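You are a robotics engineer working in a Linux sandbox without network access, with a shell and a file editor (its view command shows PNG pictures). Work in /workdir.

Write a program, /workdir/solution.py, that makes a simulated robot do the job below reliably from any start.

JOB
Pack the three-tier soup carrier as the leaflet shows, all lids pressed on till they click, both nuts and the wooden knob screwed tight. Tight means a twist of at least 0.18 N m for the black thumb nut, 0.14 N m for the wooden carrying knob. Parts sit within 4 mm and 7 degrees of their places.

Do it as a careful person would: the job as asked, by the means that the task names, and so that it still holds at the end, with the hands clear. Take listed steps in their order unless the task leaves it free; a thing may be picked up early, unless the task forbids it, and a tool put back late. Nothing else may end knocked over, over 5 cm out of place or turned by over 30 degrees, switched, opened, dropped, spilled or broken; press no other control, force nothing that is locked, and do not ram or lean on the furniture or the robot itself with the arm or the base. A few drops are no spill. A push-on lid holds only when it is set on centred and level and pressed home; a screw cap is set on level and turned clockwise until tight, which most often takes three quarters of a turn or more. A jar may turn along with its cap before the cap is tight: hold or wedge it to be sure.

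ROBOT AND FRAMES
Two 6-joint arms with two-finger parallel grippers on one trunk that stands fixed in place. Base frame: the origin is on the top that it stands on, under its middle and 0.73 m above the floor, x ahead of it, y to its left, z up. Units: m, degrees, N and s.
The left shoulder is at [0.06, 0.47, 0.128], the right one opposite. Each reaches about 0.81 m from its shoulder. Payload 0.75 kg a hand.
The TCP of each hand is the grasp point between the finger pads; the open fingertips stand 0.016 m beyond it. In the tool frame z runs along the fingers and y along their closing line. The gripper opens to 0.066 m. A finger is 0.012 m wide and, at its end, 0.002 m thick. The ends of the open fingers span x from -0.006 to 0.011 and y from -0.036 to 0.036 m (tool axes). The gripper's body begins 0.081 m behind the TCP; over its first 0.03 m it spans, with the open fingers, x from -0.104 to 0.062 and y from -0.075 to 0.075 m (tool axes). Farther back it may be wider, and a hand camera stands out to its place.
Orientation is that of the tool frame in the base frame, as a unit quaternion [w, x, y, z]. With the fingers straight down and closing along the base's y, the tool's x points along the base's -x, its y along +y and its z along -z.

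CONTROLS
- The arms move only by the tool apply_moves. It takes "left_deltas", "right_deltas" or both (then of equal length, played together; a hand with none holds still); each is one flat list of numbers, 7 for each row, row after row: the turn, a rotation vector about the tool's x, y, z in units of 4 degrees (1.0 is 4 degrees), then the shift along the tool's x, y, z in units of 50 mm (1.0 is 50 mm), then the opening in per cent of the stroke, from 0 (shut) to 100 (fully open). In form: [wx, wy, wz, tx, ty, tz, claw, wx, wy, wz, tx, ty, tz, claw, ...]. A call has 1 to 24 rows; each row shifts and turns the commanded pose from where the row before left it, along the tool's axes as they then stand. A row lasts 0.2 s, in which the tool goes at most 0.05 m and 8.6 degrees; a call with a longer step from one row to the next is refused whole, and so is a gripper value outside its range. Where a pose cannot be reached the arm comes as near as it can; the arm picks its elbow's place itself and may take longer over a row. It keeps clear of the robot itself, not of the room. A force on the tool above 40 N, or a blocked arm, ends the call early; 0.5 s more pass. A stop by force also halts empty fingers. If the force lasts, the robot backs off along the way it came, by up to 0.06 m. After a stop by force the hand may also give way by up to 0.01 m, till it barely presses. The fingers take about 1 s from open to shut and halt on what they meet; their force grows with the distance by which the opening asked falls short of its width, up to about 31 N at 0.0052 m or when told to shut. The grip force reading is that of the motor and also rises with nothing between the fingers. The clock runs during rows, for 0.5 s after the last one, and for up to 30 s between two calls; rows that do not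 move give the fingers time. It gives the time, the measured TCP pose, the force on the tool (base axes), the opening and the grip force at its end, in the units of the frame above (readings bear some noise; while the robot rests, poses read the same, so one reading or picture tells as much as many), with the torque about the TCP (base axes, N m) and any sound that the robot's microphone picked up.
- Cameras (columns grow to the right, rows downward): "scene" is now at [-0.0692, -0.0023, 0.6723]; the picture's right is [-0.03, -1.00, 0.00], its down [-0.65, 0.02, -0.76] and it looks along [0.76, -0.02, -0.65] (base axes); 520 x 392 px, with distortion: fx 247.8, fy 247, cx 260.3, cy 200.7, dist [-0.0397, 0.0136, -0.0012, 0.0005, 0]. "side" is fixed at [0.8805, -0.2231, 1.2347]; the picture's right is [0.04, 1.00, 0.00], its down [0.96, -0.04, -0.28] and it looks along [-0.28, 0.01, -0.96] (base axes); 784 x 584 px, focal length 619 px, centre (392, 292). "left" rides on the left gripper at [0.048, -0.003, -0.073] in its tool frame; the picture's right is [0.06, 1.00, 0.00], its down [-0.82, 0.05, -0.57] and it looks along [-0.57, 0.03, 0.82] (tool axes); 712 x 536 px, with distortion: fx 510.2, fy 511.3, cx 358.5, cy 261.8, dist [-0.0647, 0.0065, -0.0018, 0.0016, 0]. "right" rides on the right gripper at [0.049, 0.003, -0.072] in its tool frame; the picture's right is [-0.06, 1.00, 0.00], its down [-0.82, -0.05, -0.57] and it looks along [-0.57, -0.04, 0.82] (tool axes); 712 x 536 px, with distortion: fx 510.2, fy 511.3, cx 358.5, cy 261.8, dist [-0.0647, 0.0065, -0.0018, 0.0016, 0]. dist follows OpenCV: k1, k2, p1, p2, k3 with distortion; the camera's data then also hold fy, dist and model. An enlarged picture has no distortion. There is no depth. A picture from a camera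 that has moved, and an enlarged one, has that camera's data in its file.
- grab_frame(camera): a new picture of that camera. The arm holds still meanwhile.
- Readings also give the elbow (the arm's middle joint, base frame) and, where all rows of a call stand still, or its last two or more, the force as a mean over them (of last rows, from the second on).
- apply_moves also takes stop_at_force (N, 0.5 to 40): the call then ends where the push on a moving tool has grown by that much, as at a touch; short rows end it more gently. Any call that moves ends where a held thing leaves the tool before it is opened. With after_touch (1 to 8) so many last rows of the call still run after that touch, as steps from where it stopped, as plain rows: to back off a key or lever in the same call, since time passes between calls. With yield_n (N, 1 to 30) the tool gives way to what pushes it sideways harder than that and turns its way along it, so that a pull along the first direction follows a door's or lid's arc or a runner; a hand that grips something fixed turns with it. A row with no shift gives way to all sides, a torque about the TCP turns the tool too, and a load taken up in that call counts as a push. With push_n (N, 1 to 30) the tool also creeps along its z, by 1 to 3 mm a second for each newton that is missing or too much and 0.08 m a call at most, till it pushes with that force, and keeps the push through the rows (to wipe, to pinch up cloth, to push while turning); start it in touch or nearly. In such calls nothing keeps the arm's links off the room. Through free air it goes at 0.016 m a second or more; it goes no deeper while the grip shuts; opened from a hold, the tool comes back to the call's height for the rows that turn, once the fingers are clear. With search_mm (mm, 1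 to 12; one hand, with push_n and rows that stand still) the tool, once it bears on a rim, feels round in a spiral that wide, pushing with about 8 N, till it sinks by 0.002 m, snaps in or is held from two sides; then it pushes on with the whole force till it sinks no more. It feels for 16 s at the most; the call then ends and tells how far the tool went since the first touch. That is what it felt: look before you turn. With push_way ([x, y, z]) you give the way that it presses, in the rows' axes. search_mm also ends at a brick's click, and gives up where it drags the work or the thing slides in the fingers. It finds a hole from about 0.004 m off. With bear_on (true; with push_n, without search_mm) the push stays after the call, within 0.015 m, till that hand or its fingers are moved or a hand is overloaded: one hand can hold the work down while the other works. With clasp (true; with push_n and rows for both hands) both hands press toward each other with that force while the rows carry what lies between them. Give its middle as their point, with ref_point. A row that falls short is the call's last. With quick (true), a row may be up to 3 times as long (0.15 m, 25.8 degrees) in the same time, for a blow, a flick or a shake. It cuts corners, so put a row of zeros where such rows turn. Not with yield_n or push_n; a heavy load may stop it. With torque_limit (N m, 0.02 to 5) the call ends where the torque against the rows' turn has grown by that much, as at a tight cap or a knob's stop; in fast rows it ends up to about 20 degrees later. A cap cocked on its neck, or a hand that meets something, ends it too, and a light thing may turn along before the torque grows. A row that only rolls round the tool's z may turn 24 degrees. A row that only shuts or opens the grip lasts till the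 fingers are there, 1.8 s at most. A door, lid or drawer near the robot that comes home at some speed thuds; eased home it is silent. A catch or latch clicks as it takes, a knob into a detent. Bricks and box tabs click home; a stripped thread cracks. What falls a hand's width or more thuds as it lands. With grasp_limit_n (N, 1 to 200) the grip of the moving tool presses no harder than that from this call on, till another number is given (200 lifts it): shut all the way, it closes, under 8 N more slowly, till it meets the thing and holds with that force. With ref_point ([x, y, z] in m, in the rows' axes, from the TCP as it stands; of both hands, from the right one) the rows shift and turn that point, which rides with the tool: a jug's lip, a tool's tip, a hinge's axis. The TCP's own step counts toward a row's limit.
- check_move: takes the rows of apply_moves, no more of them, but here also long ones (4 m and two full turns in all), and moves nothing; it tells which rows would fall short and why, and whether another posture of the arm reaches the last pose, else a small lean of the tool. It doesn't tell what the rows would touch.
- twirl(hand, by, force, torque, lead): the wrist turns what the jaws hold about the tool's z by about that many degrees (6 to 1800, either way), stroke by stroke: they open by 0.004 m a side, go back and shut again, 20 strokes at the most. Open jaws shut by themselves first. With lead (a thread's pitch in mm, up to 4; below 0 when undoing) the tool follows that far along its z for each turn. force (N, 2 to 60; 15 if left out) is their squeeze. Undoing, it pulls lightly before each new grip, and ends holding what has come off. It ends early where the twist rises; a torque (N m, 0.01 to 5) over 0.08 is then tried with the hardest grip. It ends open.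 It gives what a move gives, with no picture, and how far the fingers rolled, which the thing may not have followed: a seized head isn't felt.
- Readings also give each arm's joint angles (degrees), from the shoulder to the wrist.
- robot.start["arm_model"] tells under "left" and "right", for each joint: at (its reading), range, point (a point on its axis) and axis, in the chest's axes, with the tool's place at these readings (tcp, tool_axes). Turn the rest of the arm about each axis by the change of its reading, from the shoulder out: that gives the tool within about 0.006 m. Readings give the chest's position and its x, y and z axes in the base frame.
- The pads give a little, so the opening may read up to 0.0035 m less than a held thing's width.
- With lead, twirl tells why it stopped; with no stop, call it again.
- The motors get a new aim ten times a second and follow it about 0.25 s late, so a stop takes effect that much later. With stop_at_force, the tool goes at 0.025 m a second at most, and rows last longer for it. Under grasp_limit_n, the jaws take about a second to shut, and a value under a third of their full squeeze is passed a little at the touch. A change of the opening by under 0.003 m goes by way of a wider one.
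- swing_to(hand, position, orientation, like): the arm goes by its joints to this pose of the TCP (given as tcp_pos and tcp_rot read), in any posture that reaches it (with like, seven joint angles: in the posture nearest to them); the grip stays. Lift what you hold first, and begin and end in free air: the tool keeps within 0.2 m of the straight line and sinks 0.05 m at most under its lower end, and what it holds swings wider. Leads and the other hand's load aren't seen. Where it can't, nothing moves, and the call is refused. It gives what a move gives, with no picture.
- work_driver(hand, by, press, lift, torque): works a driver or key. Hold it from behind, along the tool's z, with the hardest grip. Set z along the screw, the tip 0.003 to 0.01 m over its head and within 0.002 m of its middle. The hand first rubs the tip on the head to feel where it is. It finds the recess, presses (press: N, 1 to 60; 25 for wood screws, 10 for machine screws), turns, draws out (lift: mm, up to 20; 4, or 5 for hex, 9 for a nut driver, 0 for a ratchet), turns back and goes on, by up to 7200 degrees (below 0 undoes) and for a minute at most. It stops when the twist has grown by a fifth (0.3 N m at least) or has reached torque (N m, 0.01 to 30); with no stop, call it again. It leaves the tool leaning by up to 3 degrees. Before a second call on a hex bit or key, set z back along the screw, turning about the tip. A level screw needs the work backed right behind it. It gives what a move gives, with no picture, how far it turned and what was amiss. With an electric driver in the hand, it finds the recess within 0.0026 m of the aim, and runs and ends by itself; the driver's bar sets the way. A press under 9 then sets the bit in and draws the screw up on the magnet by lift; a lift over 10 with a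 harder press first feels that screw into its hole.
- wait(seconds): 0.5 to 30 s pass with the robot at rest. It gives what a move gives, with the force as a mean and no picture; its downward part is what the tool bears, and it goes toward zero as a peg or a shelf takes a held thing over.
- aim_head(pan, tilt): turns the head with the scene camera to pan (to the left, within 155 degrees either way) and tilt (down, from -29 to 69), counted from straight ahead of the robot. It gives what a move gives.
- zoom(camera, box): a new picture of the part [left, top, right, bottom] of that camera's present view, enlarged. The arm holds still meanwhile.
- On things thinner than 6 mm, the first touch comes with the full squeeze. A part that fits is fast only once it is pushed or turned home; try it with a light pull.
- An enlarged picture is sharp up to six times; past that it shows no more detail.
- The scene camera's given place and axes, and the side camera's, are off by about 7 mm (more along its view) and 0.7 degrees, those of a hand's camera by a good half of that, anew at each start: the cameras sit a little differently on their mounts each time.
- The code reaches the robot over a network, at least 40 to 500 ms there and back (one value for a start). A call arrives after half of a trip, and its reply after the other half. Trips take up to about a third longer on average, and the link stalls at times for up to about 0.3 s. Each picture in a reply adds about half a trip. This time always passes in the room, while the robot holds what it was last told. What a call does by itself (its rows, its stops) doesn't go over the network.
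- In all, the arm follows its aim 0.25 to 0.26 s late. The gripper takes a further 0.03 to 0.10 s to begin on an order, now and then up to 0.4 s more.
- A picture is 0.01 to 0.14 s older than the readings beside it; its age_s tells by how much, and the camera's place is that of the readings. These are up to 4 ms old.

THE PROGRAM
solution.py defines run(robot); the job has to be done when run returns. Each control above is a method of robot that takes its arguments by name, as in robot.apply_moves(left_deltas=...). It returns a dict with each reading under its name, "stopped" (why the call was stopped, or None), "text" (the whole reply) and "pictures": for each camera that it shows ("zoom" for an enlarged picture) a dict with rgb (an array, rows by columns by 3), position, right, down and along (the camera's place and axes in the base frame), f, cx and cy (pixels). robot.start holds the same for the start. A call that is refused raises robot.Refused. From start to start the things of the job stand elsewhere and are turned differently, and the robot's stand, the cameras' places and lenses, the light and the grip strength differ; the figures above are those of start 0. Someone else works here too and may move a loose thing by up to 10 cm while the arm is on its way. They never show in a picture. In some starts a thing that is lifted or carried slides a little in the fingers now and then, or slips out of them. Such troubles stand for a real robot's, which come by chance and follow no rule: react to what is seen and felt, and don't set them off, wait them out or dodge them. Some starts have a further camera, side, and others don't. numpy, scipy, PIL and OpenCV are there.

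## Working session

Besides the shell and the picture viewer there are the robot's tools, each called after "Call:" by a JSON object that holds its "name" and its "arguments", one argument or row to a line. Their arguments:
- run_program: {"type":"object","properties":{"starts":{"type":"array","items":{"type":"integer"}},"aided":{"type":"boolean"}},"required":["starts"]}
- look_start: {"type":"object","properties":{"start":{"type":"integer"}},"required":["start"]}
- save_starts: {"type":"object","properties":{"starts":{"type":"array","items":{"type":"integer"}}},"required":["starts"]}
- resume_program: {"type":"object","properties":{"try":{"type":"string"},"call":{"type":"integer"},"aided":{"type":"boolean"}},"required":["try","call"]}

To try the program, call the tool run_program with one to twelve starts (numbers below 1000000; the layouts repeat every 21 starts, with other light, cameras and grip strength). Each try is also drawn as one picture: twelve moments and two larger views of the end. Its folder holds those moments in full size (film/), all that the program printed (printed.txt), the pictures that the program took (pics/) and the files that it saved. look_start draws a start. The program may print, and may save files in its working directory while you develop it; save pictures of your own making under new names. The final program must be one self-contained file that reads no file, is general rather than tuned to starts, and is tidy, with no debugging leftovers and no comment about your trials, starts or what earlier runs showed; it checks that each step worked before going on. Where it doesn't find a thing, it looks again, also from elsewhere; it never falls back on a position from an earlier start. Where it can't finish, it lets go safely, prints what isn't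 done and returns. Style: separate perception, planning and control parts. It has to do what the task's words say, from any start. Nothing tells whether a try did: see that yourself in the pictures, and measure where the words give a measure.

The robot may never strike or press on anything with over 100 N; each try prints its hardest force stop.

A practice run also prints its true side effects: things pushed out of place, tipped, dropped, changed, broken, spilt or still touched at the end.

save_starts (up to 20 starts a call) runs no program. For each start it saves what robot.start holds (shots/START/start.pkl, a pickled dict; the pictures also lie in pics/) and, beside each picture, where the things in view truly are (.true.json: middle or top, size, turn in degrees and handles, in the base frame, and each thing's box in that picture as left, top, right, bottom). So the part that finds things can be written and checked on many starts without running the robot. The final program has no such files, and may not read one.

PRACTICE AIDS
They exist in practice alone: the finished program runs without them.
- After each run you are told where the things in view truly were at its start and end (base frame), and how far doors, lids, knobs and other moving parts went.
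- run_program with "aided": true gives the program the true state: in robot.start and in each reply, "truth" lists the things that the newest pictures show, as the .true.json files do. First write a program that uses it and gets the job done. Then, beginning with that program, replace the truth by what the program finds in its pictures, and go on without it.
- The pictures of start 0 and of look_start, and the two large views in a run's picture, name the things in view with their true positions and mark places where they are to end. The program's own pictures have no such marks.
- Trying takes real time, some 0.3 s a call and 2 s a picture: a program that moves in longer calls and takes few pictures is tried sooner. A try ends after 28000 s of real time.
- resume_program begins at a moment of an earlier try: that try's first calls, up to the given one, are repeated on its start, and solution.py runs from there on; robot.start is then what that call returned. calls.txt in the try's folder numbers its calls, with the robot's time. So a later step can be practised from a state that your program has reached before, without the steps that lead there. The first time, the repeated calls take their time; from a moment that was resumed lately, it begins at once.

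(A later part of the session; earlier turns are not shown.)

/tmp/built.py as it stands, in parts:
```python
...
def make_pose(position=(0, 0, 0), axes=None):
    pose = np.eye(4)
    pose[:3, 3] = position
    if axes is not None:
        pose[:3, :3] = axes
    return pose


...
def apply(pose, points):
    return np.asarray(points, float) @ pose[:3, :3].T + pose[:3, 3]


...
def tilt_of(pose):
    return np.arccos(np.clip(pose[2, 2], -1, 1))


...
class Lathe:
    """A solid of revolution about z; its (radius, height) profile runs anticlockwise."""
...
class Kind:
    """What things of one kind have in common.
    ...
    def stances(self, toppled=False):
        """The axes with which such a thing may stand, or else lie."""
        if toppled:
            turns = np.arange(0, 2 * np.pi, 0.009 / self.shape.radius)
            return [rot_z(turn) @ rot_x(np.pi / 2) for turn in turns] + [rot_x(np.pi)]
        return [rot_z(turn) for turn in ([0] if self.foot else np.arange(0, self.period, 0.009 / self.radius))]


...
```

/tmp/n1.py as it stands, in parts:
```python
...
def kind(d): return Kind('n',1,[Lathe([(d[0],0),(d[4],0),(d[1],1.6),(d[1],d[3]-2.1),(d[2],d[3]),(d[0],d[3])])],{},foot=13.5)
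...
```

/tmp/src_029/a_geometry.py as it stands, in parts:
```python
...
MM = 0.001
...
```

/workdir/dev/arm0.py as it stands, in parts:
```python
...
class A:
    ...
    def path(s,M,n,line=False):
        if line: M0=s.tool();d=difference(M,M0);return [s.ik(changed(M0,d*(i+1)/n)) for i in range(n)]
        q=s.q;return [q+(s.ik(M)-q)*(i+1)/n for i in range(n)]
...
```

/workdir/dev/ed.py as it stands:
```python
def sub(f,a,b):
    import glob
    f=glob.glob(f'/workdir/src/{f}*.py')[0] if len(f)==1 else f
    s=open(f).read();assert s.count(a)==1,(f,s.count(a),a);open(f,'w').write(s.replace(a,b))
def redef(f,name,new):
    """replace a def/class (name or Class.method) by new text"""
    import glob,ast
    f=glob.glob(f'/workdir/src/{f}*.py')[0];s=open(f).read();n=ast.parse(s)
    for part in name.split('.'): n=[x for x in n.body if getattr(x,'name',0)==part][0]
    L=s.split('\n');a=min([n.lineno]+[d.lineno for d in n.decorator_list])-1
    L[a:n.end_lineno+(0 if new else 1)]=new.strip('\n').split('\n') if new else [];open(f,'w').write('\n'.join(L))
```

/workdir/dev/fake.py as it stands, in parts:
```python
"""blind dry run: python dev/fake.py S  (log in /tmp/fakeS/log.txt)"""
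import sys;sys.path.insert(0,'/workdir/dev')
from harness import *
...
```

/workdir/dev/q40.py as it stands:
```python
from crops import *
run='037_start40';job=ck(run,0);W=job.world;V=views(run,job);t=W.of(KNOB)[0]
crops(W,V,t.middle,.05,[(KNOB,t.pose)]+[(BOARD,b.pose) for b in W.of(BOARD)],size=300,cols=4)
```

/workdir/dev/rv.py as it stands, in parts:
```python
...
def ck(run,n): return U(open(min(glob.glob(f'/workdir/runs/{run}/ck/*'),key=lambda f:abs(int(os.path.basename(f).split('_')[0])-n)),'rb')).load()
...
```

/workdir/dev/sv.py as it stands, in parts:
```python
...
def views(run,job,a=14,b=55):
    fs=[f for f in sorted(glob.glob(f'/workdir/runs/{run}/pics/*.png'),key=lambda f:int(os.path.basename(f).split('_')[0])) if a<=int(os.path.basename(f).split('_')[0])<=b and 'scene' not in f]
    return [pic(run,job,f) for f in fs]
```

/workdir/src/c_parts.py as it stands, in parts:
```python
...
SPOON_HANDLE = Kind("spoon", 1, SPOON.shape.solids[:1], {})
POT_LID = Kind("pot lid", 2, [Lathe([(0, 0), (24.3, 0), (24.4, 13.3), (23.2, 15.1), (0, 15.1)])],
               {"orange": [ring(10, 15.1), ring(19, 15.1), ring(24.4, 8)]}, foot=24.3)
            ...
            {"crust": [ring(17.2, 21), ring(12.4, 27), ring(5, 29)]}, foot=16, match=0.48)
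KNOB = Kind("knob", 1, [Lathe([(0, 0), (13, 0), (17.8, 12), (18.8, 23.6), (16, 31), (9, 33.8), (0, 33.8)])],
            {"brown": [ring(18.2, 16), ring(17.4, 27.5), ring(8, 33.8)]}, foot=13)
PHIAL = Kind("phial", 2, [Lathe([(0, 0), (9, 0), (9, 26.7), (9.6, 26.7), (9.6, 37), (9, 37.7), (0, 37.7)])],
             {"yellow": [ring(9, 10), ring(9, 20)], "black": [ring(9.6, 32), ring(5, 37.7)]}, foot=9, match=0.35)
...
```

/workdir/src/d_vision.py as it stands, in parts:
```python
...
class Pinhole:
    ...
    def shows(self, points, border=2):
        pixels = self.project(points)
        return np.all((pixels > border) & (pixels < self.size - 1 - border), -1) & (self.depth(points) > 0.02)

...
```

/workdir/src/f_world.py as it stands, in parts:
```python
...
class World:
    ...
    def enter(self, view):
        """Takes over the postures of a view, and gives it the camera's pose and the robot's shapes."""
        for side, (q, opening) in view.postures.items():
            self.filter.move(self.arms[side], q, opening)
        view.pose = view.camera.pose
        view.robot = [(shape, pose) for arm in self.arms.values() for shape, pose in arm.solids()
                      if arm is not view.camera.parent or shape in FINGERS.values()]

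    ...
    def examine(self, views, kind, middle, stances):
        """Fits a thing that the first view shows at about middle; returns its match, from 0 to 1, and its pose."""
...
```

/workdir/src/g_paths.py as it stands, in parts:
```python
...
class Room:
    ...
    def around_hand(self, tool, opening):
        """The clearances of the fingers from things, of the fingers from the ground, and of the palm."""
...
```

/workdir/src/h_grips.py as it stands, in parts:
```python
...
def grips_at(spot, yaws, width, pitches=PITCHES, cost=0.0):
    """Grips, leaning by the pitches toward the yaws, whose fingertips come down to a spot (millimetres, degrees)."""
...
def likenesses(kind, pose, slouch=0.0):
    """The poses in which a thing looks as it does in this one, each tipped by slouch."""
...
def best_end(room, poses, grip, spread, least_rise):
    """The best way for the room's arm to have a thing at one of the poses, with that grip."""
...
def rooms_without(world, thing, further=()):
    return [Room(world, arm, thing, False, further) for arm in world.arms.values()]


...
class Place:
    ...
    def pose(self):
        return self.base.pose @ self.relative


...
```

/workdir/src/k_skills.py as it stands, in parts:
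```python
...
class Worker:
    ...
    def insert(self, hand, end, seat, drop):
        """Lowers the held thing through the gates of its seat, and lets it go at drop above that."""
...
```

```bash
cd /workdir; grep -n "PALM\b\|^FINGERS\|^PALM" -A4 src/b_kinematics.py | head -40; cat dev/crops.py dev/sv.py; cat > dev/q40b.py <<'E'
from rv import *
job=ck('037_start40',0);W=job.world;t=W.of(KNOB)[0]
print(t.pose)
rooms=rooms_without(W,t)
for z in (8,13,20):
  for p in (-52,-45,-38,-33,-30,-25,-20,45,50,55,60,65,70,75):
    g=grips_at((0,0,z),[0],37.6,[p])[0]
    print(z,p,['%.1f'%best_end(rooms[0],likenesses(KNOB,make_pose(xy)),g,SPREAD_TO_TAKE,.03).cost for xy in (t.pose[:3,3],(.42,.53,0),(.3,.15,0))],np.array(rooms[0].around_hand(make_pose((.2,0,0))@g.tool,.05))/MM)
E
./py dev/q40b.py; ./py dev/q40.py
```

```text
37:FINGERS = {sign: finger_shape(sign) for sign in (1, -1)}
38:PALM = Shape(
39-    Hull([(x * sx, y * sy, z) for x, y, z in ((22, 75, -81), (22, 75, -112), (24, 25, -81), (33, 25, -122))
40-          for sx in (1, -1) for sy in (1, -1)]),
41-    slab([(40, -79), (53, -70), (62, -83), (49, -92)], 12),
42-    slab([(-101.5, -95.7), (-63.5, -113.5), (-73, -134), (-111, -116.5)], 22),
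--
49:    return [(shape, tool @ make_pose([0, sign * opening / 2, 0])) for sign, shape in FINGERS.items()] + [(PALM, tool)]
50-
51-
52-class Chain:
53-    """The nominal kinematics of one arm, with the same joint signs on both sides."""
from sv import *
def crops(W,V,middle,half,draw=(),out='/tmp/m.png',size=220,cols=6,most=12):
    ims=[]
    for v in V:
        W.enter(v)
        if not v.visible(middle[None],[])[0]: continue
        c=v.project(middle);r=half*v.f/v.depth(middle);k=size/2/r
        M=np.array([[k,0,size/2-k*c[0]],[0,k,size/2-k*c[1]]]);im=cv2.warpAffine(v.rgb[...,::-1].copy(),M,(size,size),flags=cv2.INTER_CUBIC)
        p=Patch.__new__(Patch);p.view,p.pose,p.rgb,p.f,p.centre=v,v.pose,v.rgb,v.f,v.centre
        for kind,pose in draw:
            for x,y in np.rint(p.outline(kind.shape,pose,[],6/k)[1]@M[:,:2].T+M[:,2]).astype(int):
                if 0<=x<size and 0<=y<size: im[y,x]=(0,255,0)
        cv2.putText(im,os.path.basename(v.file)[:-4],(2,12),0,.4,(0,255,255));ims.append(im)
    ims=ims[:most];ims+=[ims[0]*0]*(-len(ims)%cols);cv2.imwrite(out,np.vstack([np.hstack(ims[i:i+cols]) for i in range(0,len(ims),cols)]))
"""survey views of a run"""
from rv import *
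def pic(run,job,f):
    W=job.world;p=json.load(open(f[:-3]+'json'));p['rgb']=cv2.imread(f)[...,::-1]
    cam=os.path.basename(f)[:-4].split('_')[1];c=W.cameras['scene' if cam=='zoom' else cam];a=c.parent
    post={s:(b.q,FULL_OPENING) for s,b in W.arms.items()}
    if a: post[cam]=(a.chain.joints(read_camera_pose(p)@inverse(c.read_mount)),FULL_OPENING)
    v=View(p,c,post);v.file=f;return v
def views(run,job,a=14,b=55):
    fs=[f for f in sorted(glob.glob(f'/workdir/runs/{run}/pics/*.png'),key=lambda f:int(os.path.basename(f).split('_')[0])) if a<=int(os.path.basename(f).split('_')[0])<=b and 'scene' not in f]
    return [pic(run,job,f) for f in fs]
[[ 1.0  0.0  0.0  0.6]
 [ 0.0 -1.0 -0.0  0.5]
 [ 0.0  0.0 -1.0  0.0]
 [ 0.0  0.0  0.0  1.0]]
8 -52 ['0.7', 'inf', 'inf'] [-8.6  8.0 -2.6]
8 -45 ['0.4', '0.5', '2.5'] [-8.4  8.0  3.8]
8 -38 ['0.3', '0.2', '1.0'] [-8.0  8.0 -6.0]
8 -33 ['0.3', '0.2', '0.3'] [-8.1  8.0 -6.7]
8 -30 ['0.3', '0.2', '0.2'] [-7.9  8.0 -1.4]
8 -25 ['0.3', '0.1', '0.2'] [-7.8  8.0  1.6]
8 -20 ['0.4', '0.1', '0.2'] [-7.5  8.0 -5.5]
8 45 ['0.4', '0.6', '1.1'] [ 6.2  8.0 -7.8]
8 50 ['0.5', '0.7', '2.2'] [ 6.6  8.0 -5.7]
8 55 ['0.5', '1.2', 'inf'] [7.3 8.0 6.7]
8 60 ['0.6', '2.1', 'inf'] [7.8 8.0 7.3]
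8 65 ['0.6', '10.7', 'inf'] [8.0 8.0 1.1]
8 70 ['0.9', 'inf', 'inf'] [ 8.1  8.0 -7.9]
8 75 ['1.9', 'inf', 'inf'] [  4.4   4.7 -17.5]
13 -52 ['0.5', '3.9', 'inf'] [-8.6 13.0  2.4]
13 -45 ['0.4', '0.5', '2.2'] [-8.2 13.0  4.1]
13 -38 ['0.3', '0.2', '0.6'] [-8.3 13.0 -1.4]
13 -33 ['0.3', '0.2', '0.2'] [-8.1 13.0 -5.4]
13 -30 ['0.3', '0.2', '0.2'] [-8.2 13.0 -4.4]
13 -25 ['0.3', '0.1', '0.2'] [-7.7 13.0  2.1]
13 -20 ['0.4', '0.1', '0.2'] [-7.8 13.0 -4.6]
13 45 ['0.4', '0.6', '0.8'] [  9.9  13.0 -10.4]
13 50 ['0.4', '0.7', '1.3'] [11.0 13.0 -8.0]
13 55 ['0.5', '0.9', '3.7'] [11.6 13.0  4.5]
13 60 ['0.6', '1.9', '11.3'] [12.3 13.0 12.3]
13 65 ['0.6', '3.5', 'inf'] [12.0 13.0  4.5]
13 70 ['0.8', 'inf', 'inf'] [11.5 13.0 -2.9]
13 75 ['1.1', 'inf', 'inf'] [  9.3   9.7 -12.5]
20 -52 ['0.4', '1.5', '10.8'] [-8.3 20.0  5.0]
20 -45 ['0.4', '0.3', '0.4'] [-8.4 20.0  5.0]
20 -38 ['0.3', '0.2', '0.3'] [-8.1 20.0 -1.8]
20 -33 ['0.3', '0.2', '0.2'] [-8.2 20.0 -4.0]
20 -30 ['0.3', '0.2', '0.2'] [-8.0 20.0 -4.4]
20 -25 ['0.3', '0.1', '0.2'] [-8.0 20.0  1.2]
20 -20 ['0.4', '0.1', '0.2'] [-7.6 20.0 -0.9]
20 45 ['0.4', '0.6', '0.5'] [15.4 20.0 -9.0]
20 50 ['0.4', '0.7', '0.7'] [16.8 20.0 -7.3]
20 55 ['0.5', '0.9', '1.6'] [18.0 20.0  1.1]
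20 60 ['0.6', '1.2', '2.9'] [16.4 20.0 13.1]
20 65 ['0.6', '2.8', '3.5'] [16.9 20.0  8.8]
20 70 ['0.7', '6.1', 'inf'] [18.0 20.0  2.9]
20 75 ['0.9', 'inf', 'inf'] [16.1 16.7 -5.5]
```

View /tmp/m.png

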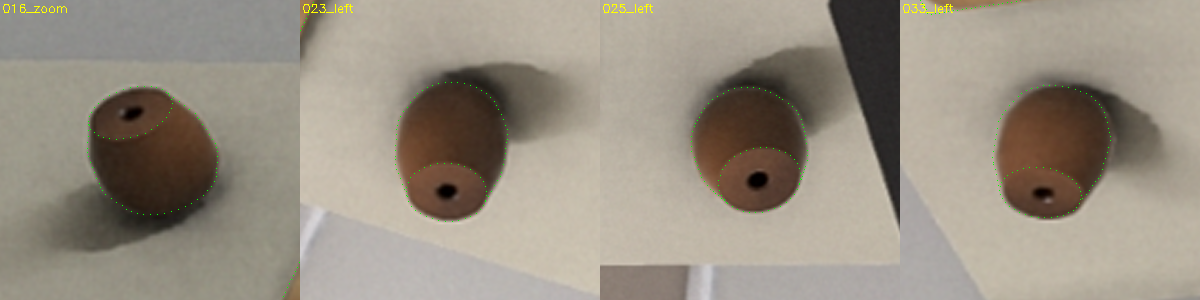

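```bash
cd /workdir; git status 2>/dev/null | head -3; cp -r src /tmp/src_bak_0100; sed -n '/^class Lathe/,/^class Hull/p' src/a_geometry.py | head -90; sed -n '/^class Shape/,$p' src/a_geometry.py; cat dev/srch.py dev/off4.py
```

```text
class Lathe:
    """A solid of revolution about z; its (radius, height) profile runs anticlockwise."""

    def __init__(self, profile, at=(0, 0)):
        self.profile = np.array(profile, float) * MM
        self.at = np.array([*at, 0.0]) * MM
        self.spans = np.roll(self.profile, -1, 0) - self.profile
        self.normals = unit(self.spans[:, ::-1] * [1, -1])
        radius, heights = self.profile[:, 0].max(), self.profile[:, 1]
        self.low = self.at + [-radius, -radius, heights.min()]
        self.high = self.at + [radius, radius, heights.max()]

    def edges(self, eye, step):
        """Yields points and tangents of the outlines and creases seen from eye."""
        eye = eye - self.at
        reach, bearing = np.hypot(eye[0], eye[1]), np.arctan2(eye[1], eye[0])
        for i, (r, z) in enumerate(self.profile):
            before, after = self.normals[i - 1], self.normals[i]
            if r > 0:
                a = np.linspace(0, 2 * np.pi, max(int(2 * np.pi * r / step), 12), endpoint=False)
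                out = reach * np.cos(a - bearing) - r
                seen = [n[0] * out + n[1] * (eye[2] - z) > 0 for n in (before, after)]
                convex = before[0] * after[1] > before[1] * after[0]
                a = a[(seen[0] ^ seen[1]) & convex | seen[0] & seen[1] & (before @ after < 0.75)]
                c, s = np.cos(a), np.sin(a)
                yield np.c_[r * c, r * s, z + 0 * a] + self.at, np.c_[-s, c, 0 * a]
            if after[0] > 0.01:
                grazing = (r - after[1] * (eye[2] - z) / after[0]) / max(reach, 1e-9)
                if abs(grazing) < 1:
                    for a in bearing + np.arccos(grazing) * np.array([1, -1]):
                        plane = np.array([[np.cos(a), np.sin(a), 0], UP])
                        start, span = self.profile[i] @ plane + self.at, self.spans[i] @ plane
                        points = along_line(start, start + span, step)
                        yield points, np.tile(unit(span), (len(points), 1))

    def surface(self, fine, coarse):
        """Points on the surface: finely spaced on its edges, coarsely between them."""
        stations = [(*(start + span * share), coarse if share else fine) for start, span in zip(self.profile, self.spans)
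                    for share in np.linspace(0, 1, int(norm(span) / coarse) + 1, endpoint=False)]
        return np.vstack([ring(r / MM, z / MM, max(int(2 * np.pi * r / step), 5)) for r, z, step in stations]) + self.at

    def hides(self, eye, points):
        """Tells for each point whether its line to the eye cuts the solid."""
        p, d = (points - self.at)[:, None], (eye - points)[:, None]
        (r, z), (dr, dz) = self.profile.T, self.spans.T
        flat = np.abs(dz) < 1e-9
        slope = dr / np.where(flat, 1, dz)
        r0, r1 = r + slope * (p[..., 2] - z), slope * d[..., 2]
        dd, pd, pp = (np.sum(u[..., :2] * v[..., :2], -1) for u, v in ((d, d), (p, d), (p, p)))
        a, b, c = dd - r1 * r1, pd - r0 * r1, pp - r0 * r0
        with np.errstate(invalid="ignore", divide="ignore"):
            t = (z - p[..., 2]) / d[..., 2]
            share = (np.sqrt(pp + t * (2 * pd + t * dd)) - r) / dr
            cut = flat & (t > 0) & (t < 1) & (share >= 0) & (share <= 1)
            root = np.sqrt(b * b - a * c)
            for t in ((-b - root) / a, (-b + root) / a):
                share = (p[..., 2] + t * d[..., 2] - z) / dz
                cut |= ~flat & (t > 0) & (t < 1) & (share >= 0) & (share <= 1)
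        return cut.any(1)

    def distance(self, points):
        """Signed distance of each point from the surface."""
        p = points - self.at
        p = np.c_[norm(p[:, :2]), p[:, 2]][:, None] - self.profile
        share = np.clip(np.sum(p * self.spans, -1) / np.sum(self.spans ** 2, -1), 0, 1)
        gaps = norm(p - share[..., None] * self.spans)
        on_axis = self.profile[:, 0] + np.abs(self.spans[:, 0]) == 0
        share = p[..., 1] / (self.spans[:, 1] + 1e-15)
        crossings = (share >= 0) & (share < 1) & (share * self.spans[:, 0] > p[..., 0])
        return gaps[:, ~on_axis].min(1) * (1 - 2 * (crossings.sum(1) % 2))


class Hull:
class Shape:
    """A union of solids."""

    def __init__(self, *solids):
        self.solids = solids
        self.low = np.min([s.low for s in solids], 0)
        self.high = np.max([s.high for s in solids], 0)
        self.middle = (self.low + self.high) / 2
        self.radius = norm(self.high - self.low) / 2

    def edges(self, pose, eye, step):
        pieces = [e for s in self.solids for e in s.edges(apply(inverse(pose), eye), step)]
        points, tangents = (np.vstack(column) for column in zip(*pieces))
        return apply(pose, points), tangents @ pose[:3, :3].T

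    def surface(self, fine, coarse):
        """Points on the solids, at most one in each cube of the fine size."""
        points = np.vstack([solid.surface(fine, coarse) for solid in self.solids])
        return points[np.unique(np.rint(points / fine * 1.5), axis=0, return_index=True)[1]]

    def hides(self, pose, eye, points, **margin):
        back = inverse(pose)
        eye, points = apply(back, eye), apply(back, points)
        rays = unit(points - eye)
        hidden = np.zeros(len(points), bool)

        def near(thing):
            middle = (thing.low + thing.high) / 2 - eye
            size = norm(thing.high - thing.low) / 2 + 2 * sum(margin.values())
            return (middle @ middle - (rays @ middle) ** 2 < size ** 2) & ~hidden

        if near(self).any():
            for solid in self.solids:
                test = near(solid)
                if test.any():
                    hidden[test] = solid.hides(eye, points[test] - 0.6 * MM * rays[test], **margin)
        return hidden

    def distance(self, points, limit):
        """The least distance of the points from the shape, or limit if they are farther off."""
        over = np.abs(points.T - self.middle[:, None]) - (self.high - self.middle)[:, None]
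        points = points[np.maximum(np.maximum(over[0], over[1]), over[2]) < limit]
        return min([limit, *(solid.distance(points).min() for solid in self.solids if len(points))])
"""lose each thing of some kinds, search again in the survey views: rank of the true hint, its match, best false match"""
from sv import *
kinds=[getattr(c_parts,k) for k in sys.argv[1].split(',')]
oe=World.examine;L=[]
def ex(self,views,kind,middle,stances):
    r=oe(self,views,kind,middle,stances);L.append(r);return r
World.examine=ex
for run in sys.argv[2:]:
    run=os.path.basename(run)
    try: job=ck(run,0)
    except Exception as e: continue
    W=job.world;V=views(run,job,14,54);out=[];t0=time.time()
    for c in W.cameras.values(): vars(c).setdefault('sums',.01*np.eye(6,7))
    for kind in kinds:
        for t in W.of(kind,*[HOLDER]*(kind is HELD_SPOON)):
            keep=[(u,u.relative,u.kind) for u in W.things];was=t.found and t.pose;t.relative=None;t.kind=kind
            if kind is HELD_SPOON: W.of(SPOON)[0].relative=None
            L.clear();W.observe=W.place=lambda *a:0
            W.search(kind,V,TABLE_SPOTS,kind.stances(was is not False and tilt_of(was)>.7),True)
            if was is False: out.append(f'{kind.name[:5]} NEW '+str([(round(s,2),f1(p[:3,3]/MM)) for s,p in sorted(L,key=rank)[-1:] if s]))
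            else:
                ok=[p is not None and norm((p-was)[:3,3])<.012 for s,p in L];near=[p is not None and norm((p-was)[:3,3])<.03 for s,p in L]
                out.append(f'{kind.name[:5]} #{ok.index(True) if any(ok) else "NONE"} %.2f/%.2f'%(max([0]+[s for (s,p),o in zip(L,ok) if o]),max([0]+[s for (s,p),o in zip(L,near) if not o])))
            for u,r,k in keep: u.relative,u.kind=r,k
    print(run,*out,'%.0fs'%(time.time()-t0),sep=' | ',flush=True)
from off import *
import resource
NAMES={'carrier frame':FRAME,'blue tin':BLUE_TIN,'green tin':GREEN_TIN,'red soup tin':RED_TIN,'carrier yoke':YOKE,'carrier spoon':SPOON,'chutney lid':POT_LID,'chutney pot':POT,'mini roll':ROLL,'oil phial':PHIAL}
np.set_printoptions(precision=1,suppress=True,linewidth=200)
def compare(W,T):
    P=[]
    for t in T:
        c=[u for u in W.of(NAMES[t['name']]) if u.found]
        if c: u=min(c,key=lambda u:norm(u.middle-t['centre']));P.append((u,t))
    a=np.array([u.middle for u,t in P]);b=np.array([t['centre'] for u,t in P]);ok=norm(a-b)<.025
    R=Rotation.align_vectors(b[ok]-b[ok].mean(0),a[ok]-a[ok].mean(0))[0];e=R.apply(a-a[ok].mean(0))+b[ok].mean(0)-b
    print('  ',(a-b)[ok].mean(0)*1e3,'rms',np.sqrt((e[ok]**2).mean(0))*1e3,[f"{u.name} {d*1e3} {tilt_of(u.pose)/DEG:.0f}/{t['tilt']}" for (u,t),d in zip(P,e) if norm(d)>.0025 or abs(tilt_of(u.pose)/DEG-t['tilt'])>4])
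def survey(s):
    W,H,V=load(s);T=[time.time()];A=H[1:]+V
    W.sketch(H[0],H[1:]);m0=[t.name for t in W.things if not t.found];T+=[time.time()]
    for f in(W.calibrate,W.review,W.complete): f(A);T+=[time.time()]
    print(s,'times',np.diff(T),'MB',resource.getrusage(0).ru_maxrss//1000,m0,'missing',[t.name for t in W.things if not t.found])
    for v in A: W.enter(v)
    return W,H,V
if __name__=='__main__':
    print('base MB',resource.getrusage(0).ru_maxrss//1000)
    for s in map(int,sys.argv[1:]):
        W,H,V=survey(s);compare(W,truth(s))
```

```bash
cd /workdir; cat > /tmp/e1.py <<'E'
import sys;sys.path.insert(0,'/workdir/dev')
from ed import *
sub('c','[Lathe([(0, 0), (24.3, 0), (24.4, 13.3), (23.2, 15.1), (0, 15.1)])],','[Lathe([(21.5, 0), (24.3, 0), (24.4, 13.3), (23.2, 15.1), (0, 15.1), (0, 12.1), (21.5, 12.1)])],')
sub('c','KNOB = Kind("knob", 1, [Lathe([(0, 0), (13, 0), (17.8, 12), (18.8, 23.6), (16, 31), (9, 33.8), (0, 33.8)])],\n            {','KNOB = Kind("knob", 1, [\n    Lathe([(3.3, 0), (13, 0), (17.8, 12), (18.8, 23.6), (16, 31), (9, 33.8), (0, 33.8), (0, 13), (3.3, 13)])],\n    {')
E
python /tmp/e1.py
cat > dev/stance.py <<'E'
"""scores of upright / lying / flipped hypotheses for the small things in recorded surveys"""
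from sv import *
for run in sys.argv[1:]:
    run=os.path.basename(run)
    try: job=ck(run,0)
    except Exception as e: continue
    W=job.world;V=views(run,job,14,54);out=[];t0=time.time()
    for v in V: W.enter(v)
    for t in W.of(*SMALL_KINDS):
        if not t.found: continue
        pose,middle,rel=t.pose,t.middle,t.relative;t.relative=None
        first=max((v for v in V if not v.camera.parent),key=lambda v:v.shows(apply(pose,t.kind.surface)).mean());O=[first]+[v for v in V if v.camera.parent]
        st=t.kind.stances(True)
        r=[W.examine(O,t.kind,middle,s)[0] for s in (t.kind.stances(),st[:-1],st[-1:])]
        t.relative=rel
        out.append('%s%s %d/%d/%d'%(t.name.split()[-1],'*%d'%(tilt_of(pose)/DEG) if tilt_of(pose)>.2 else '',*np.multiply(r,100)))
    print(run[-2:],*out,'%.0fs'%(time.time()-t0),sep='|',flush=True)
E
ls -d runs/037_* | xargs -P2 -n6 ./py dev/stance.py
```

```text
47|lid 63/15/20|lid 60/18/18|pot 63/18/34|pot 47/23/29|roll 55/40/17|roll 60/36/15|roll 72/44/20|roll 67/37/14|knob 54/34/28|phial 50/8/18|phial 61/16/30|nut 52/37/66|nut 51/31/59|14s
36|lid 63/16/18|lid 66/21/25|pot 68/17/39|pot 55/22/34|roll 68/44/18|roll 54/35/20|roll 61/35/14|roll 66/45/22|knob 58/38/28|phial 58/11/29|phial 58/9/20|nut 57/38/70|nut 55/40/72|14s
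37|lid 70/19/21|lid 62/16/22|pot 72/23/47|pot 50/21/34|roll 71/44/17|roll 65/41/22|roll 61/44/24|roll 56/44/29|knob 69/36/30|phial 56/24/25|phial 57/11/26|nut 57/37/72|nut 45/33/32|13s
48|lid 64/15/21|lid 60/16/23|pot*13 59/26/42|pot 52/19/36|roll 60/35/17|roll 55/40/13|roll 63/33/13|roll 62/37/13|knob 53/36/30|phial 59/24/22|phial 60/8/20|nut 57/32/68|nut 61/39/73|15s
39|lid 65/16/21|lid 70/21/21|pot 68/22/45|pot 66/19/32|roll 64/43/18|roll 70/46/15|roll 46/37/17|roll 70/49/17|knob 62/35/34|phial 63/14/28|phial 49/6/19|nut 61/36/72|nut 66/41/75|12s
52|lid 66/16/21|lid 64/13/19|pot 65/19/33|pot*20 57/30/45|roll 53/39/17|roll 54/36/16|roll 56/40/19|roll 67/46/17|knob 61/34/23|phial 48/19/20|phial 51/13/22|nut 57/44/52|nut*27 55/30/61|16s
40|lid*20 57/13/24|lid 69/18/18|pot 64/18/31|pot 61/20/37|roll 57/45/24|roll 62/45/24|roll 68/48/30|roll 57/32/11|knob*179 41/42/61|phial 62/26/21|phial 57/11/26|nut 54/30/39|nut 64/41/66|19s
55|lid 61/13/18|lid*19 55/16/24|pot 49/21/32|pot 50/20/33|roll 62/37/14|roll 61/45/26|roll 56/42/15|roll 67/43/18|knob 56/31/29|phial 59/14/28|phial 53/6/22|nut 55/28/36|nut*30 49/32/52|14s
44|lid 61/14/21|lid 67/16/18|pot 66/18/41|pot 59/16/24|roll 72/48/19|roll 65/45/24|roll 60/39/26|roll 55/41/25|knob 56/34/33|phial 62/9/25|phial 56/6/19|nut 54/31/55|nut*25 43/30/44|11s
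59|lid 64/17/18|lid 60/15/19|pot 61/21/32|pot 48/21/31|roll 68/43/16|roll 55/41/15|roll 61/39/19|roll 51/37/12|knob 67/35/32|phial 67/8/26|phial 51/6/17|nut 51/23/27|nut 44/17/22|15s
45|lid 72/17/21|lid 61/17/26|pot 66/20/43|pot 52/20/34|roll 66/47/26|roll 64/41/23|roll 65/44/22|roll 61/40/16|knob 73/38/30|phial 56/10/19|phial 59/13/24|nut 61/38/72|15s
77|lid 62/19/19|lid 56/15/16|pot 54/20/38|pot 50/20/34|roll 59/40/13|roll 72/46/18|roll 58/36/16|roll 69/47/18|knob 54/28/31|phial 64/12/27|phial 50/21/23|nut 46/31/24|nut 55/39/59|11s
```

```bash
cd /workdir; grep -l -iE "left the|slip|thud" runs/*/log.txt | wc -l; ls -d runs/*/log.txt | wc -l; for f in $(grep -l -iE "left the|slip|thud|no longer" runs/*/log.txt); do echo "== $f"; grep -iE -B3 "left the|slip|thud|no longer" $f | cut -c1-200 | head -12; done | head -90
```

```text
16
64
== runs/028_start15/log.txt
129 264s     see left yoke ok q0.72 v0.65 s1.7 [-1.9 -1.5 -0.9 -1.2 -0.7 0.5] +0
130 264s     see scene yoke ok q0.65 v0.30 s2.1 [2.9 0.5 -1.8 0.0 0.2 0.0] +2
131 264s     see right yoke ok q0.55 v0.70 s4.7 [0.3 -0.6 -0.5 1.5 0.6 -0.1] +3
132 268s TEXT apply_moves ['stopped in row 10 (left hand): the held thing left the tool; the commanded pose is now the measured one']
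132 268s UNABLE stopped in row 10 (left hand): the held thing left the tool; the commanded pose is now the measured one ['bring_over', 'travel', 'follow', 'play_through']
== runs/029_start16/log.txt
260 487s     see right roll ok q0.56 v0.87 s1.2 [0.2 0.8 1.3 1.7 -2.4 -0.4] +0
263 499s     see right roll ok q0.66 v0.84 s1.1 [-0.3 1.0 -0.4 0.5 1.5 1.0] +2 blue tin q0.55 v0.44 s5
264 499s     see left roll ok q0.57 v0.83 s1.5 [-0.2 -3.1 -0.8 0.0 -1.2 0.2] +3
265 502s TEXT apply_moves ['stopped in row 11 (right hand): the held thing left the tool; the commanded pose is now the measured one']
265 502s UNABLE stopped in row 11 (right hand): the held thing left the tool; the commanded pose is now the measured one ['insert', 'slide', 'follow', 'play_through']
== runs/029_start3/log.txt
278 481s     see right roll ok q0.70 v1.00 s0.7 [-0.6 0.6 1.5 0.3 -0.4 -0.1] +0
281 485s     see right roll ok q0.66 v0.83 s0.7 [-0.5 0.5 0.5 0.2 -0.3 -0.0] +0
283 490s     fingers [32.7]
284 491s TEXT apply_moves ['stopped in row 5 (right hand): the held thing left the tool; the commanded pose is now the measured one']
284 491s UNABLE stopped in row 5 (right hand): the held thing left the tool; the commanded pose is now the measured one ['take', 'lift', 'follow', 'play_through']
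--
442 708s     fingers [32.7]
444 710s     see right roll BAD q0.35 v0.91 s0.9 [1.2 0.4 -1.1 0.6 1.5 -1.2] +1
445 710s     see scene roll ok q0.61 v0.38 s1.9 [-8.6 3.1 14.2 2.3 -1.9 -3.7] +3
446 715s TEXT apply_moves ['heard: thud', 'stopped in row 18 (right hand): the held thing left the tool; the commanded pose is now the measured one']
446 715s UNABLE stopped in row 18 (right hand): the held thing left the tool; the commanded pose is now the measured one ['bring_over', 'travel', 'follow', 'play_through']
== runs/034_start35/log.txt
224 490s     see left roll ok q0.67 v0.96 s2.2 [-0.7 -3.5 0.2 1.4 -0.1 0.1] +2
225 490s     see scene roll BAD q0.00 v0.00 s0.0 [0.0 0.0 0.0 0.0 0.0 0.0] +4
226 494s     fingers [30.4]
228 497s TEXT swing_to ['stopped (left hand): the held thing left the tool; the commanded pose is now the measured one']
--
233 502s     see left roll ok q0.69 v0.68 s3.4 [-5.6 -3.1 -0.1 0.4 0.1 -0.1] +1
234 502s     see scene roll BAD q0.00 v0.00 s0.0 [0.0 0.0 0.0 0.0 0.0 0.0] +4
235 506s     fingers [20.1]
236 507s TEXT swing_to ['stopped (left hand): the held thing left the tool; the commanded pose is now the measured one']
== runs/035_start24/log.txt
923 1622s     settle 2 [-7.6 4.0 -3.7] -> [0.7 -0.3 -1.0]
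924 1624s     fingers [26.5]
925 1625s     sink 1.0 [-0.1 -0.0 -0.0] F [-8.4 -10.6 -0.3]
926 1628s TEXT apply_moves ['stopped in row 7 (right hand): the held thing left the tool; the commanded pose is now the measured one']
== runs/036_start23/log.txt
186 372s     settle 1 [0.6 -0.8 4.5] -> [0.5 0.2 0.1]
186 372s     letgo [0.5 0.2 11.1] tilt 0
188 374s     see right roll ok q0.68 v1.00 s1.2 [2.2 0.3 0.7 -0.5 -1.2 0.2] +2 blue tin q0.47 v0.51 s2
190 378s TEXT swing_to ['stopped (right hand): the held thing left the tool; the commanded pose is now the measured one']
== runs/036_start27/log.txt
270 536s     letgo [-0.1 -0.0 10.8] tilt 0
272 538s     see right roll ok q0.63 v1.00 s1.3 [-2.1 -1.2 0.8 0.1 0.5 0.1] +4
273 538s     see left roll BAD q0.00 v0.00 s0.0 [0.0 0.0 0.0 0.0 0.0 0.0] +3
275 542s TEXT swing_to ['stopped (right hand): the held thing left the tool; the commanded pose is now the measured one']
== runs/036_start29/log.txt
61 202s     settle 1 [-0.9 1.5 -1.0] -> [0.3 -0.1 1.2]
62 204s     fingers [41.2]
64 206s     see left pot ok q0.61 v0.91 s1.0 [0.1 -0.5 0.7 -0.6 0.1 -0.0] +1
65 210s TEXT apply_moves ['stopped in row 11 (left hand): the held thing left the tool; the commanded pose is now the measured one']
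65 210s UNABLE stopped in row 11 (left hand): the held thing left the tool; the commanded pose is now the measured one ['put_down', 'travel', 'follow', 'play_through']
--
75 231s     see left pot ok q0.64 v0.93 s3.7 [3.2 -2.0 1.8 -4.0 -5.5 0.8] +1
77 236s     fingers [41.3]
79 239s     see left pot ok q0.70 v1.00 s0.2 [0.0 0.0 0.0 -0.2 -0.4 0.0] +1
80 243s TEXT apply_moves ['stopped in row 10 (left hand): the held thing left the tool; the commanded pose is now the measured one']
80 243s UNABLE stopped in row 10 (left hand): the held thing left the tool; the commanded pose is now the measured one ['put_down', 'travel', 'follow', 'play_through']
--
== runs/036_start30/log.txt
198 392s     settle 1 [0.2 1.1 4.3] -> [0.4 0.3 1.1]
198 392s     letgo [0.4 0.3 12.1] tilt 0
200 393s     see right roll ok q0.69 v0.77 s1.6 [1.5 0.8 0.9 -0.6 0.4 -0.1] +3
202 397s TEXT swing_to ['stopped (right hand): the held thing left the tool; the commanded pose is now the measured one']
203 398s     settle 2 [2.1 0.9 -2.9] -> [-0.4 0.1 -0.1]
203 398s     letgo [-0.4 0.1 2.9] tilt 1
205 400s     see right roll faint q0.45 v0.61 s1.2 [-1.2 1.9 0.1 -0.0 0.5 0.1] +3
207 403s TEXT swing_to ['stopped (right hand): the held thing left the tool; the commanded pose is now the measured one']
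== runs/036_start31/log.txt
287 552s     letgo [0.3 -0.7 12.1] tilt 0
289 553s     see right roll ok q0.64 v1.00 s1.1 [0.7 -1.9 0.5 -0.0 0.1 0.0] +3
290 553s     see left roll BAD q0.00 v0.00 s0.0 [0.0 0.0 0.0 0.0 0.0 0.0] +3
292 557s TEXT swing_to ['stopped (right hand): the held thing left the tool; the commanded pose is now the measured one']
--
297 561s     see right roll ok q0.51 v0.93 s2.1 [0.1 -2.3 3.4 0.2 0.1 0.0] +3
298 561s     see scene roll BAD q0.00 v0.00 s0.0 [0.0 0.0 0.0 0.0 0.0 0.0] +3
299 561s     see left roll BAD q0.00 v0.00 s0.0 [0.0 0.0 0.0 0.0 0.0 0.0] +3
300 565s TEXT apply_moves ['stopped in row 2 (right hand): the held thing left the tool; the commanded pose is now the measured one']
300 565s UNABLE stopped in row 2 (right hand): the held thing left the tool; the commanded pose is now the measured one ['centre', 'f', 'set_fingers', 'play_through']
== runs/036_start32/log.txt
326 524s     letgo [0.9 0.1 11.5] tilt 0
328 526s     see right roll ok q0.64 v0.81 s0.4 [-0.8 -0.1 0.5 0.2 0.1 0.1] +2
329 526s     see scene roll BAD q0.00 v0.00 s0.0 [0.0 0.0 0.0 0.0 0.0 0.0] +4 frame q0.64 v0.52 s8 blue tin q0.63 v0.54 s10
330 528s TEXT apply_moves ['stopped in row 2 (right hand): the held thing left the tool; the commanded pose is now the measured one']
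330 528s UNABLE stopped in row 2 (right hand): the held thing left the tool; the commanded pose is now the measured one ['centre', 'f', 'set_fingers', 'play_through']
== runs/036_start38/log.txt
173 330s     letgo [0.2 -0.4 11.7] tilt 0
```

```bash
cd /workdir; grep -iE "left the tool" runs/036_start{29,38,41,42,54,56}/log.txt runs/037*/log.txt 2>/dev/null | grep -v "TEXT apply" | sed 's/the commanded pose is now the measured one//' | cut -c1-190; echo; grep -E "not in the hand as" runs/03[4-7]*/log.txt | cut -c1-170
```

```text
runs/036_start29/log.txt:65 210s UNABLE stopped in row 11 (left hand): the held thing left the tool;  ['put_down', 'travel', 'follow', 'play_through']
runs/036_start29/log.txt:80 243s UNABLE stopped in row 10 (left hand): the held thing left the tool;  ['put_down', 'travel', 'follow', 'play_through']
runs/036_start29/log.txt:351 794s UNABLE stopped in row 15 (right hand): the held thing left the tool;  ['insert', 'travel', 'follow', 'play_through']
runs/036_start29/log.txt:495 1070s UNABLE stopped in row 9 (right hand): the held thing left the tool;  ['take', 'lift', 'follow', 'play_through']
runs/036_start38/log.txt:178 334s TEXT swing_to ['stopped (left hand): the held thing left the tool; ']
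runs/036_start38/log.txt:503 797s UNABLE stopped in row 1 (left hand): the held thing left the tool;  ['insert', 'travel', 'follow', 'play_through']
runs/036_start42/log.txt:673 1044s UNABLE stopped in row 11 (left hand): the held thing left the tool;  ['insert', 'travel', 'follow', 'play_through']
runs/036_start54/log.txt:318 574s TEXT swing_to ['stopped (right hand): the held thing left the tool; ']
runs/037_start47/log.txt:198 455s TEXT swing_to ['stopped (right hand): the held thing left the tool; ']
runs/037_start48/log.txt:1112 1640s UNABLE stopped in row 21 (left hand): the held thing left the tool;  ['insert', 'travel', 'follow', 'play_through']

runs/036_start27/log.txt:1196 1947s UNABLE the spoon is not in the hand as it should be ['free_hands', 'put_down', 'insert', 'check_held']
runs/036_start27/log.txt:1203 1950s UNABLE the spoon is not in the hand as it should be ['free_hands', 'put_down', 'insert', 'check_held']
runs/036_start27/log.txt:1210 1954s UNABLE the spoon is not in the hand as it should be ['free_hands', 'put_down', 'insert', 'check_held']
runs/036_start27/log.txt:1217 1957s UNABLE the spoon is not in the hand as it should be ['free_hands', 'put_down', 'insert', 'check_held']
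runs/036_start27/log.txt:1224 1960s UNABLE the spoon is not in the hand as it should be ['free_hands', 'put_down', 'insert', 'check_held']
runs/036_start27/log.txt:    raise Unable(f"the {hand.held.name} is not in the hand as it should be")
runs/037_start37/log.txt:222 491s UNABLE the roll is not in the hand as it should be ['bring', 'f', 'take', 'check_held']
```

```bash
cd /workdir; for s in 29 38 42; do echo == $s; grep -E "UNABLE|FIND|FOUND|thud" runs/036_start$s/log.txt | sed 's/the commanded pose is now the measured one//' | cut -c1-150; grep -E "MOVE|UNABLE.*left the" runs/036_start$s/log.txt | grep -B1 UNABLE | grep MOVE | cut -c1-170; done; cat dev/q48b.py; cat dev/e5.py | head -30
```

```text
== 29
65 210s UNABLE stopped in row 11 (left hand): the held thing left the tool;  ['put_down', 'travel', 'follow', 'play_through']
67 213s FIND pot [352.9 82.2 0.0]
70 218s FOUND pot [403.1 -11.4 -1.7] tilt 8
80 243s UNABLE stopped in row 10 (left hand): the held thing left the tool;  ['put_down', 'travel', 'follow', 'play_through']
82 245s FIND pot [345.4 140.9 0.0]
85 249s FOUND pot [391.2 43.6 0.0] tilt 0
351 794s TEXT apply_moves ['heard: thud', 'stopped in row 15 (right hand): the held thing left the tool; ']
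351 794s UNABLE stopped in row 15 (right hand): the held thing left the tool;  ['insert', 'travel', 'follow', 'play_through']
353 796s FIND roll [591.0 -46.6 0.0]
356 801s FOUND roll [598.2 -26.9 0.0] tilt 0
495 1070s UNABLE stopped in row 9 (right hand): the held thing left the tool;  ['take', 'lift', 'follow', 'play_through']
498 1076s FIND pot [544.0 -27.8 0.0]
502 1083s FOUND pot [542.1 -29.0 -2.7] tilt 9
511 1101s UNABLE the pot is not where it was ['f', 'take', 'reach_for', 'check_standing']
993 2016s UNABLE the nut is not where it was ['f', 'take', 'inspect', 'check_standing']
996 2020s FIND nut [521.9 367.5 0.0]
999 2025s FOUND nut [450.6 341.7 9.0] tilt 0
54 156s MOVE pot left pitch 38 at [-3.3 0.0 30.9] cost 0.5/6.7 [380.2 -131.2 0.1] tilt 0 -> [280.7 194.0 0.0] rest
70 218s MOVE pot left pitch 20 at [-0.9 0.0 30.7] cost 0.3/6.0 [403.1 -11.4 -1.7] tilt 8 -> [310.0 194.0 0.0] rest
337 761s MOVE roll right pitch 38 at [-3.3 0.0 32.9] cost 1.2/8.1 [661.6 -87.5 -0.0] tilt 0 -> [436.7 -30.2 22.5] SEAT
485 1040s MOVE pot right pitch 26 at [-1.7 0.0 38.5] cost 2.8/6.9 [544.8 -29.3 -0.1] tilt 0 -> [390.2 1.5 57.5] SEAT
== 38
374 633s UNABLE the fingers missed the green tin ['fill', 'bring', 'f', 'take']
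378 638s UNABLE the green tin is not where it was ['f', 'take', 'inspect', 'check_standing']
381 641s FIND green tin [587.9 -330.0 0.0]
384 644s FOUND green tin [555.1 -290.8 9.0] tilt 0
503 797s UNABLE stopped in row 1 (left hand): the held thing left the tool;  ['insert', 'travel', 'follow', 'play_through']
505 799s FIND pot [608.5 86.2 0.0]
508 802s FOUND pot [610.0 92.9 -0.0] tilt 0
1275 1692s UNABLE it does not come right ['run', 'f', 'complete', 'persist']
489 774s MOVE pot left pitch 26 at [-1.7 0.0 38.5] cost 0.8/4.9 [607.2 86.2 -0.1] tilt 0 -> [381.9 111.3 57.5] SEAT
== 42
673 1044s UNABLE stopped in row 11 (left hand): the held thing left the tool;  ['insert', 'travel', 'follow', 'play_through']
675 1045s FIND red tin [452.1 238.1 0.0]
678 1050s FOUND red tin [427.0 304.9 8.9] tilt 0
660 1022s MOVE red tin left pitch 40 at [-3.6 58.7 51.3] cost 0.4/3.2 [379.0 340.3 8.8] tilt 0 -> [390.9 -92.0 99.7] SEAT
from crops import *
oe=World.examine;L=[]
def ex(self,views,kind,middle,stances):
    r=oe(self,views,kind,middle,stances);L.append(r);print('  ex',os.path.basename(views[0].file),middle/MM,'%.0f'%(yaw_of(stances[0])/DEG),'-> %.2f'%r[0],r[1] is not None and apply(r[1],kind.shape.middle)/MM);return r
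World.examine=ex
if 'steel' in sys.argv: SPOON.paints={'steel':np.vstack([strip((0,y,15),(0,y,138)) for y in (-2.2,2.2)])}
for run,a,b in (('037_start48',1200,1226),('036_start23',1352,1393)):
    job=ck(run,1100);W=job.world;V=views(run,job,a,b);W.of(SPOON)[0].relative=None;W.observe=W.place=lambda *a:0
    if '23' in run: V=[v for v in V if 'left' not in v.file]
    for top in (True,):
        t=time.time();W.search(SPOON,V,TABLE_SPOTS,SPOON.stances(top),True);print(run,top,time.time()-t)
from ed import *
sub('d','''    def whole(self, scale):
        """The whole picture as a patch of about that scale."""
        patch = whole_patch(self, min(round(2 * np.log2(scale)), 0))
''','''    def whole(self, scale, known=()):
        """The whole picture as a patch of about that scale, without the edges of the robot and of known things."""
        patch = whole_patch(self, min(round(2 * np.log2(scale)), 0), tuple(known))
''')
sub('d','''        self.maps, self.mask = {}, 1
''','''        self.maps, self.masks = {}, [1] * DIRECTIONS
''')
sub('d','normal) * self.mask,','normal) * self.masks[key],')
sub('d','''        keys = np.rint(np.arctan2(normals[:, 1], normals[:, 0]) * DIRECTIONS / np.pi).astype(int) % DIRECTIONS
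        return self.sweep(keys, pixels, reach) / max(len(pixels), 1)
''','''        return self.sweep(directions(normals), pixels, reach) / max(len(pixels), 1)
''')
sub('d','''class Patch(Pinhole):''','''def directions(normals):
    return np.rint(np.arctan2(normals[:, 1], normals[:, 0]) * DIRECTIONS / np.pi).astype(int) % DIRECTIONS


class Patch(Pinhole):''')
redef('d','whole_patch','''
@functools.lru_cache(maxsize=3)
def whole_patch(view, half_octaves, known):
    patch = Patch(view, np.zeros(2, int), view.size, 2 ** (half_octaves / 2))
    masks = np.tile(cv2.resize(view.past_robot, patch.size), (DIRECTIONS, 1, 1))
    for thing in known:
        if patch.shows(apply(thing.pose, thing.kind.surface)).any():
            _, pixels, normals, _ = patch.outline(thing.kind.shape, thing.pose, [], 3)
            for turn in (-1, 0, 1):
```

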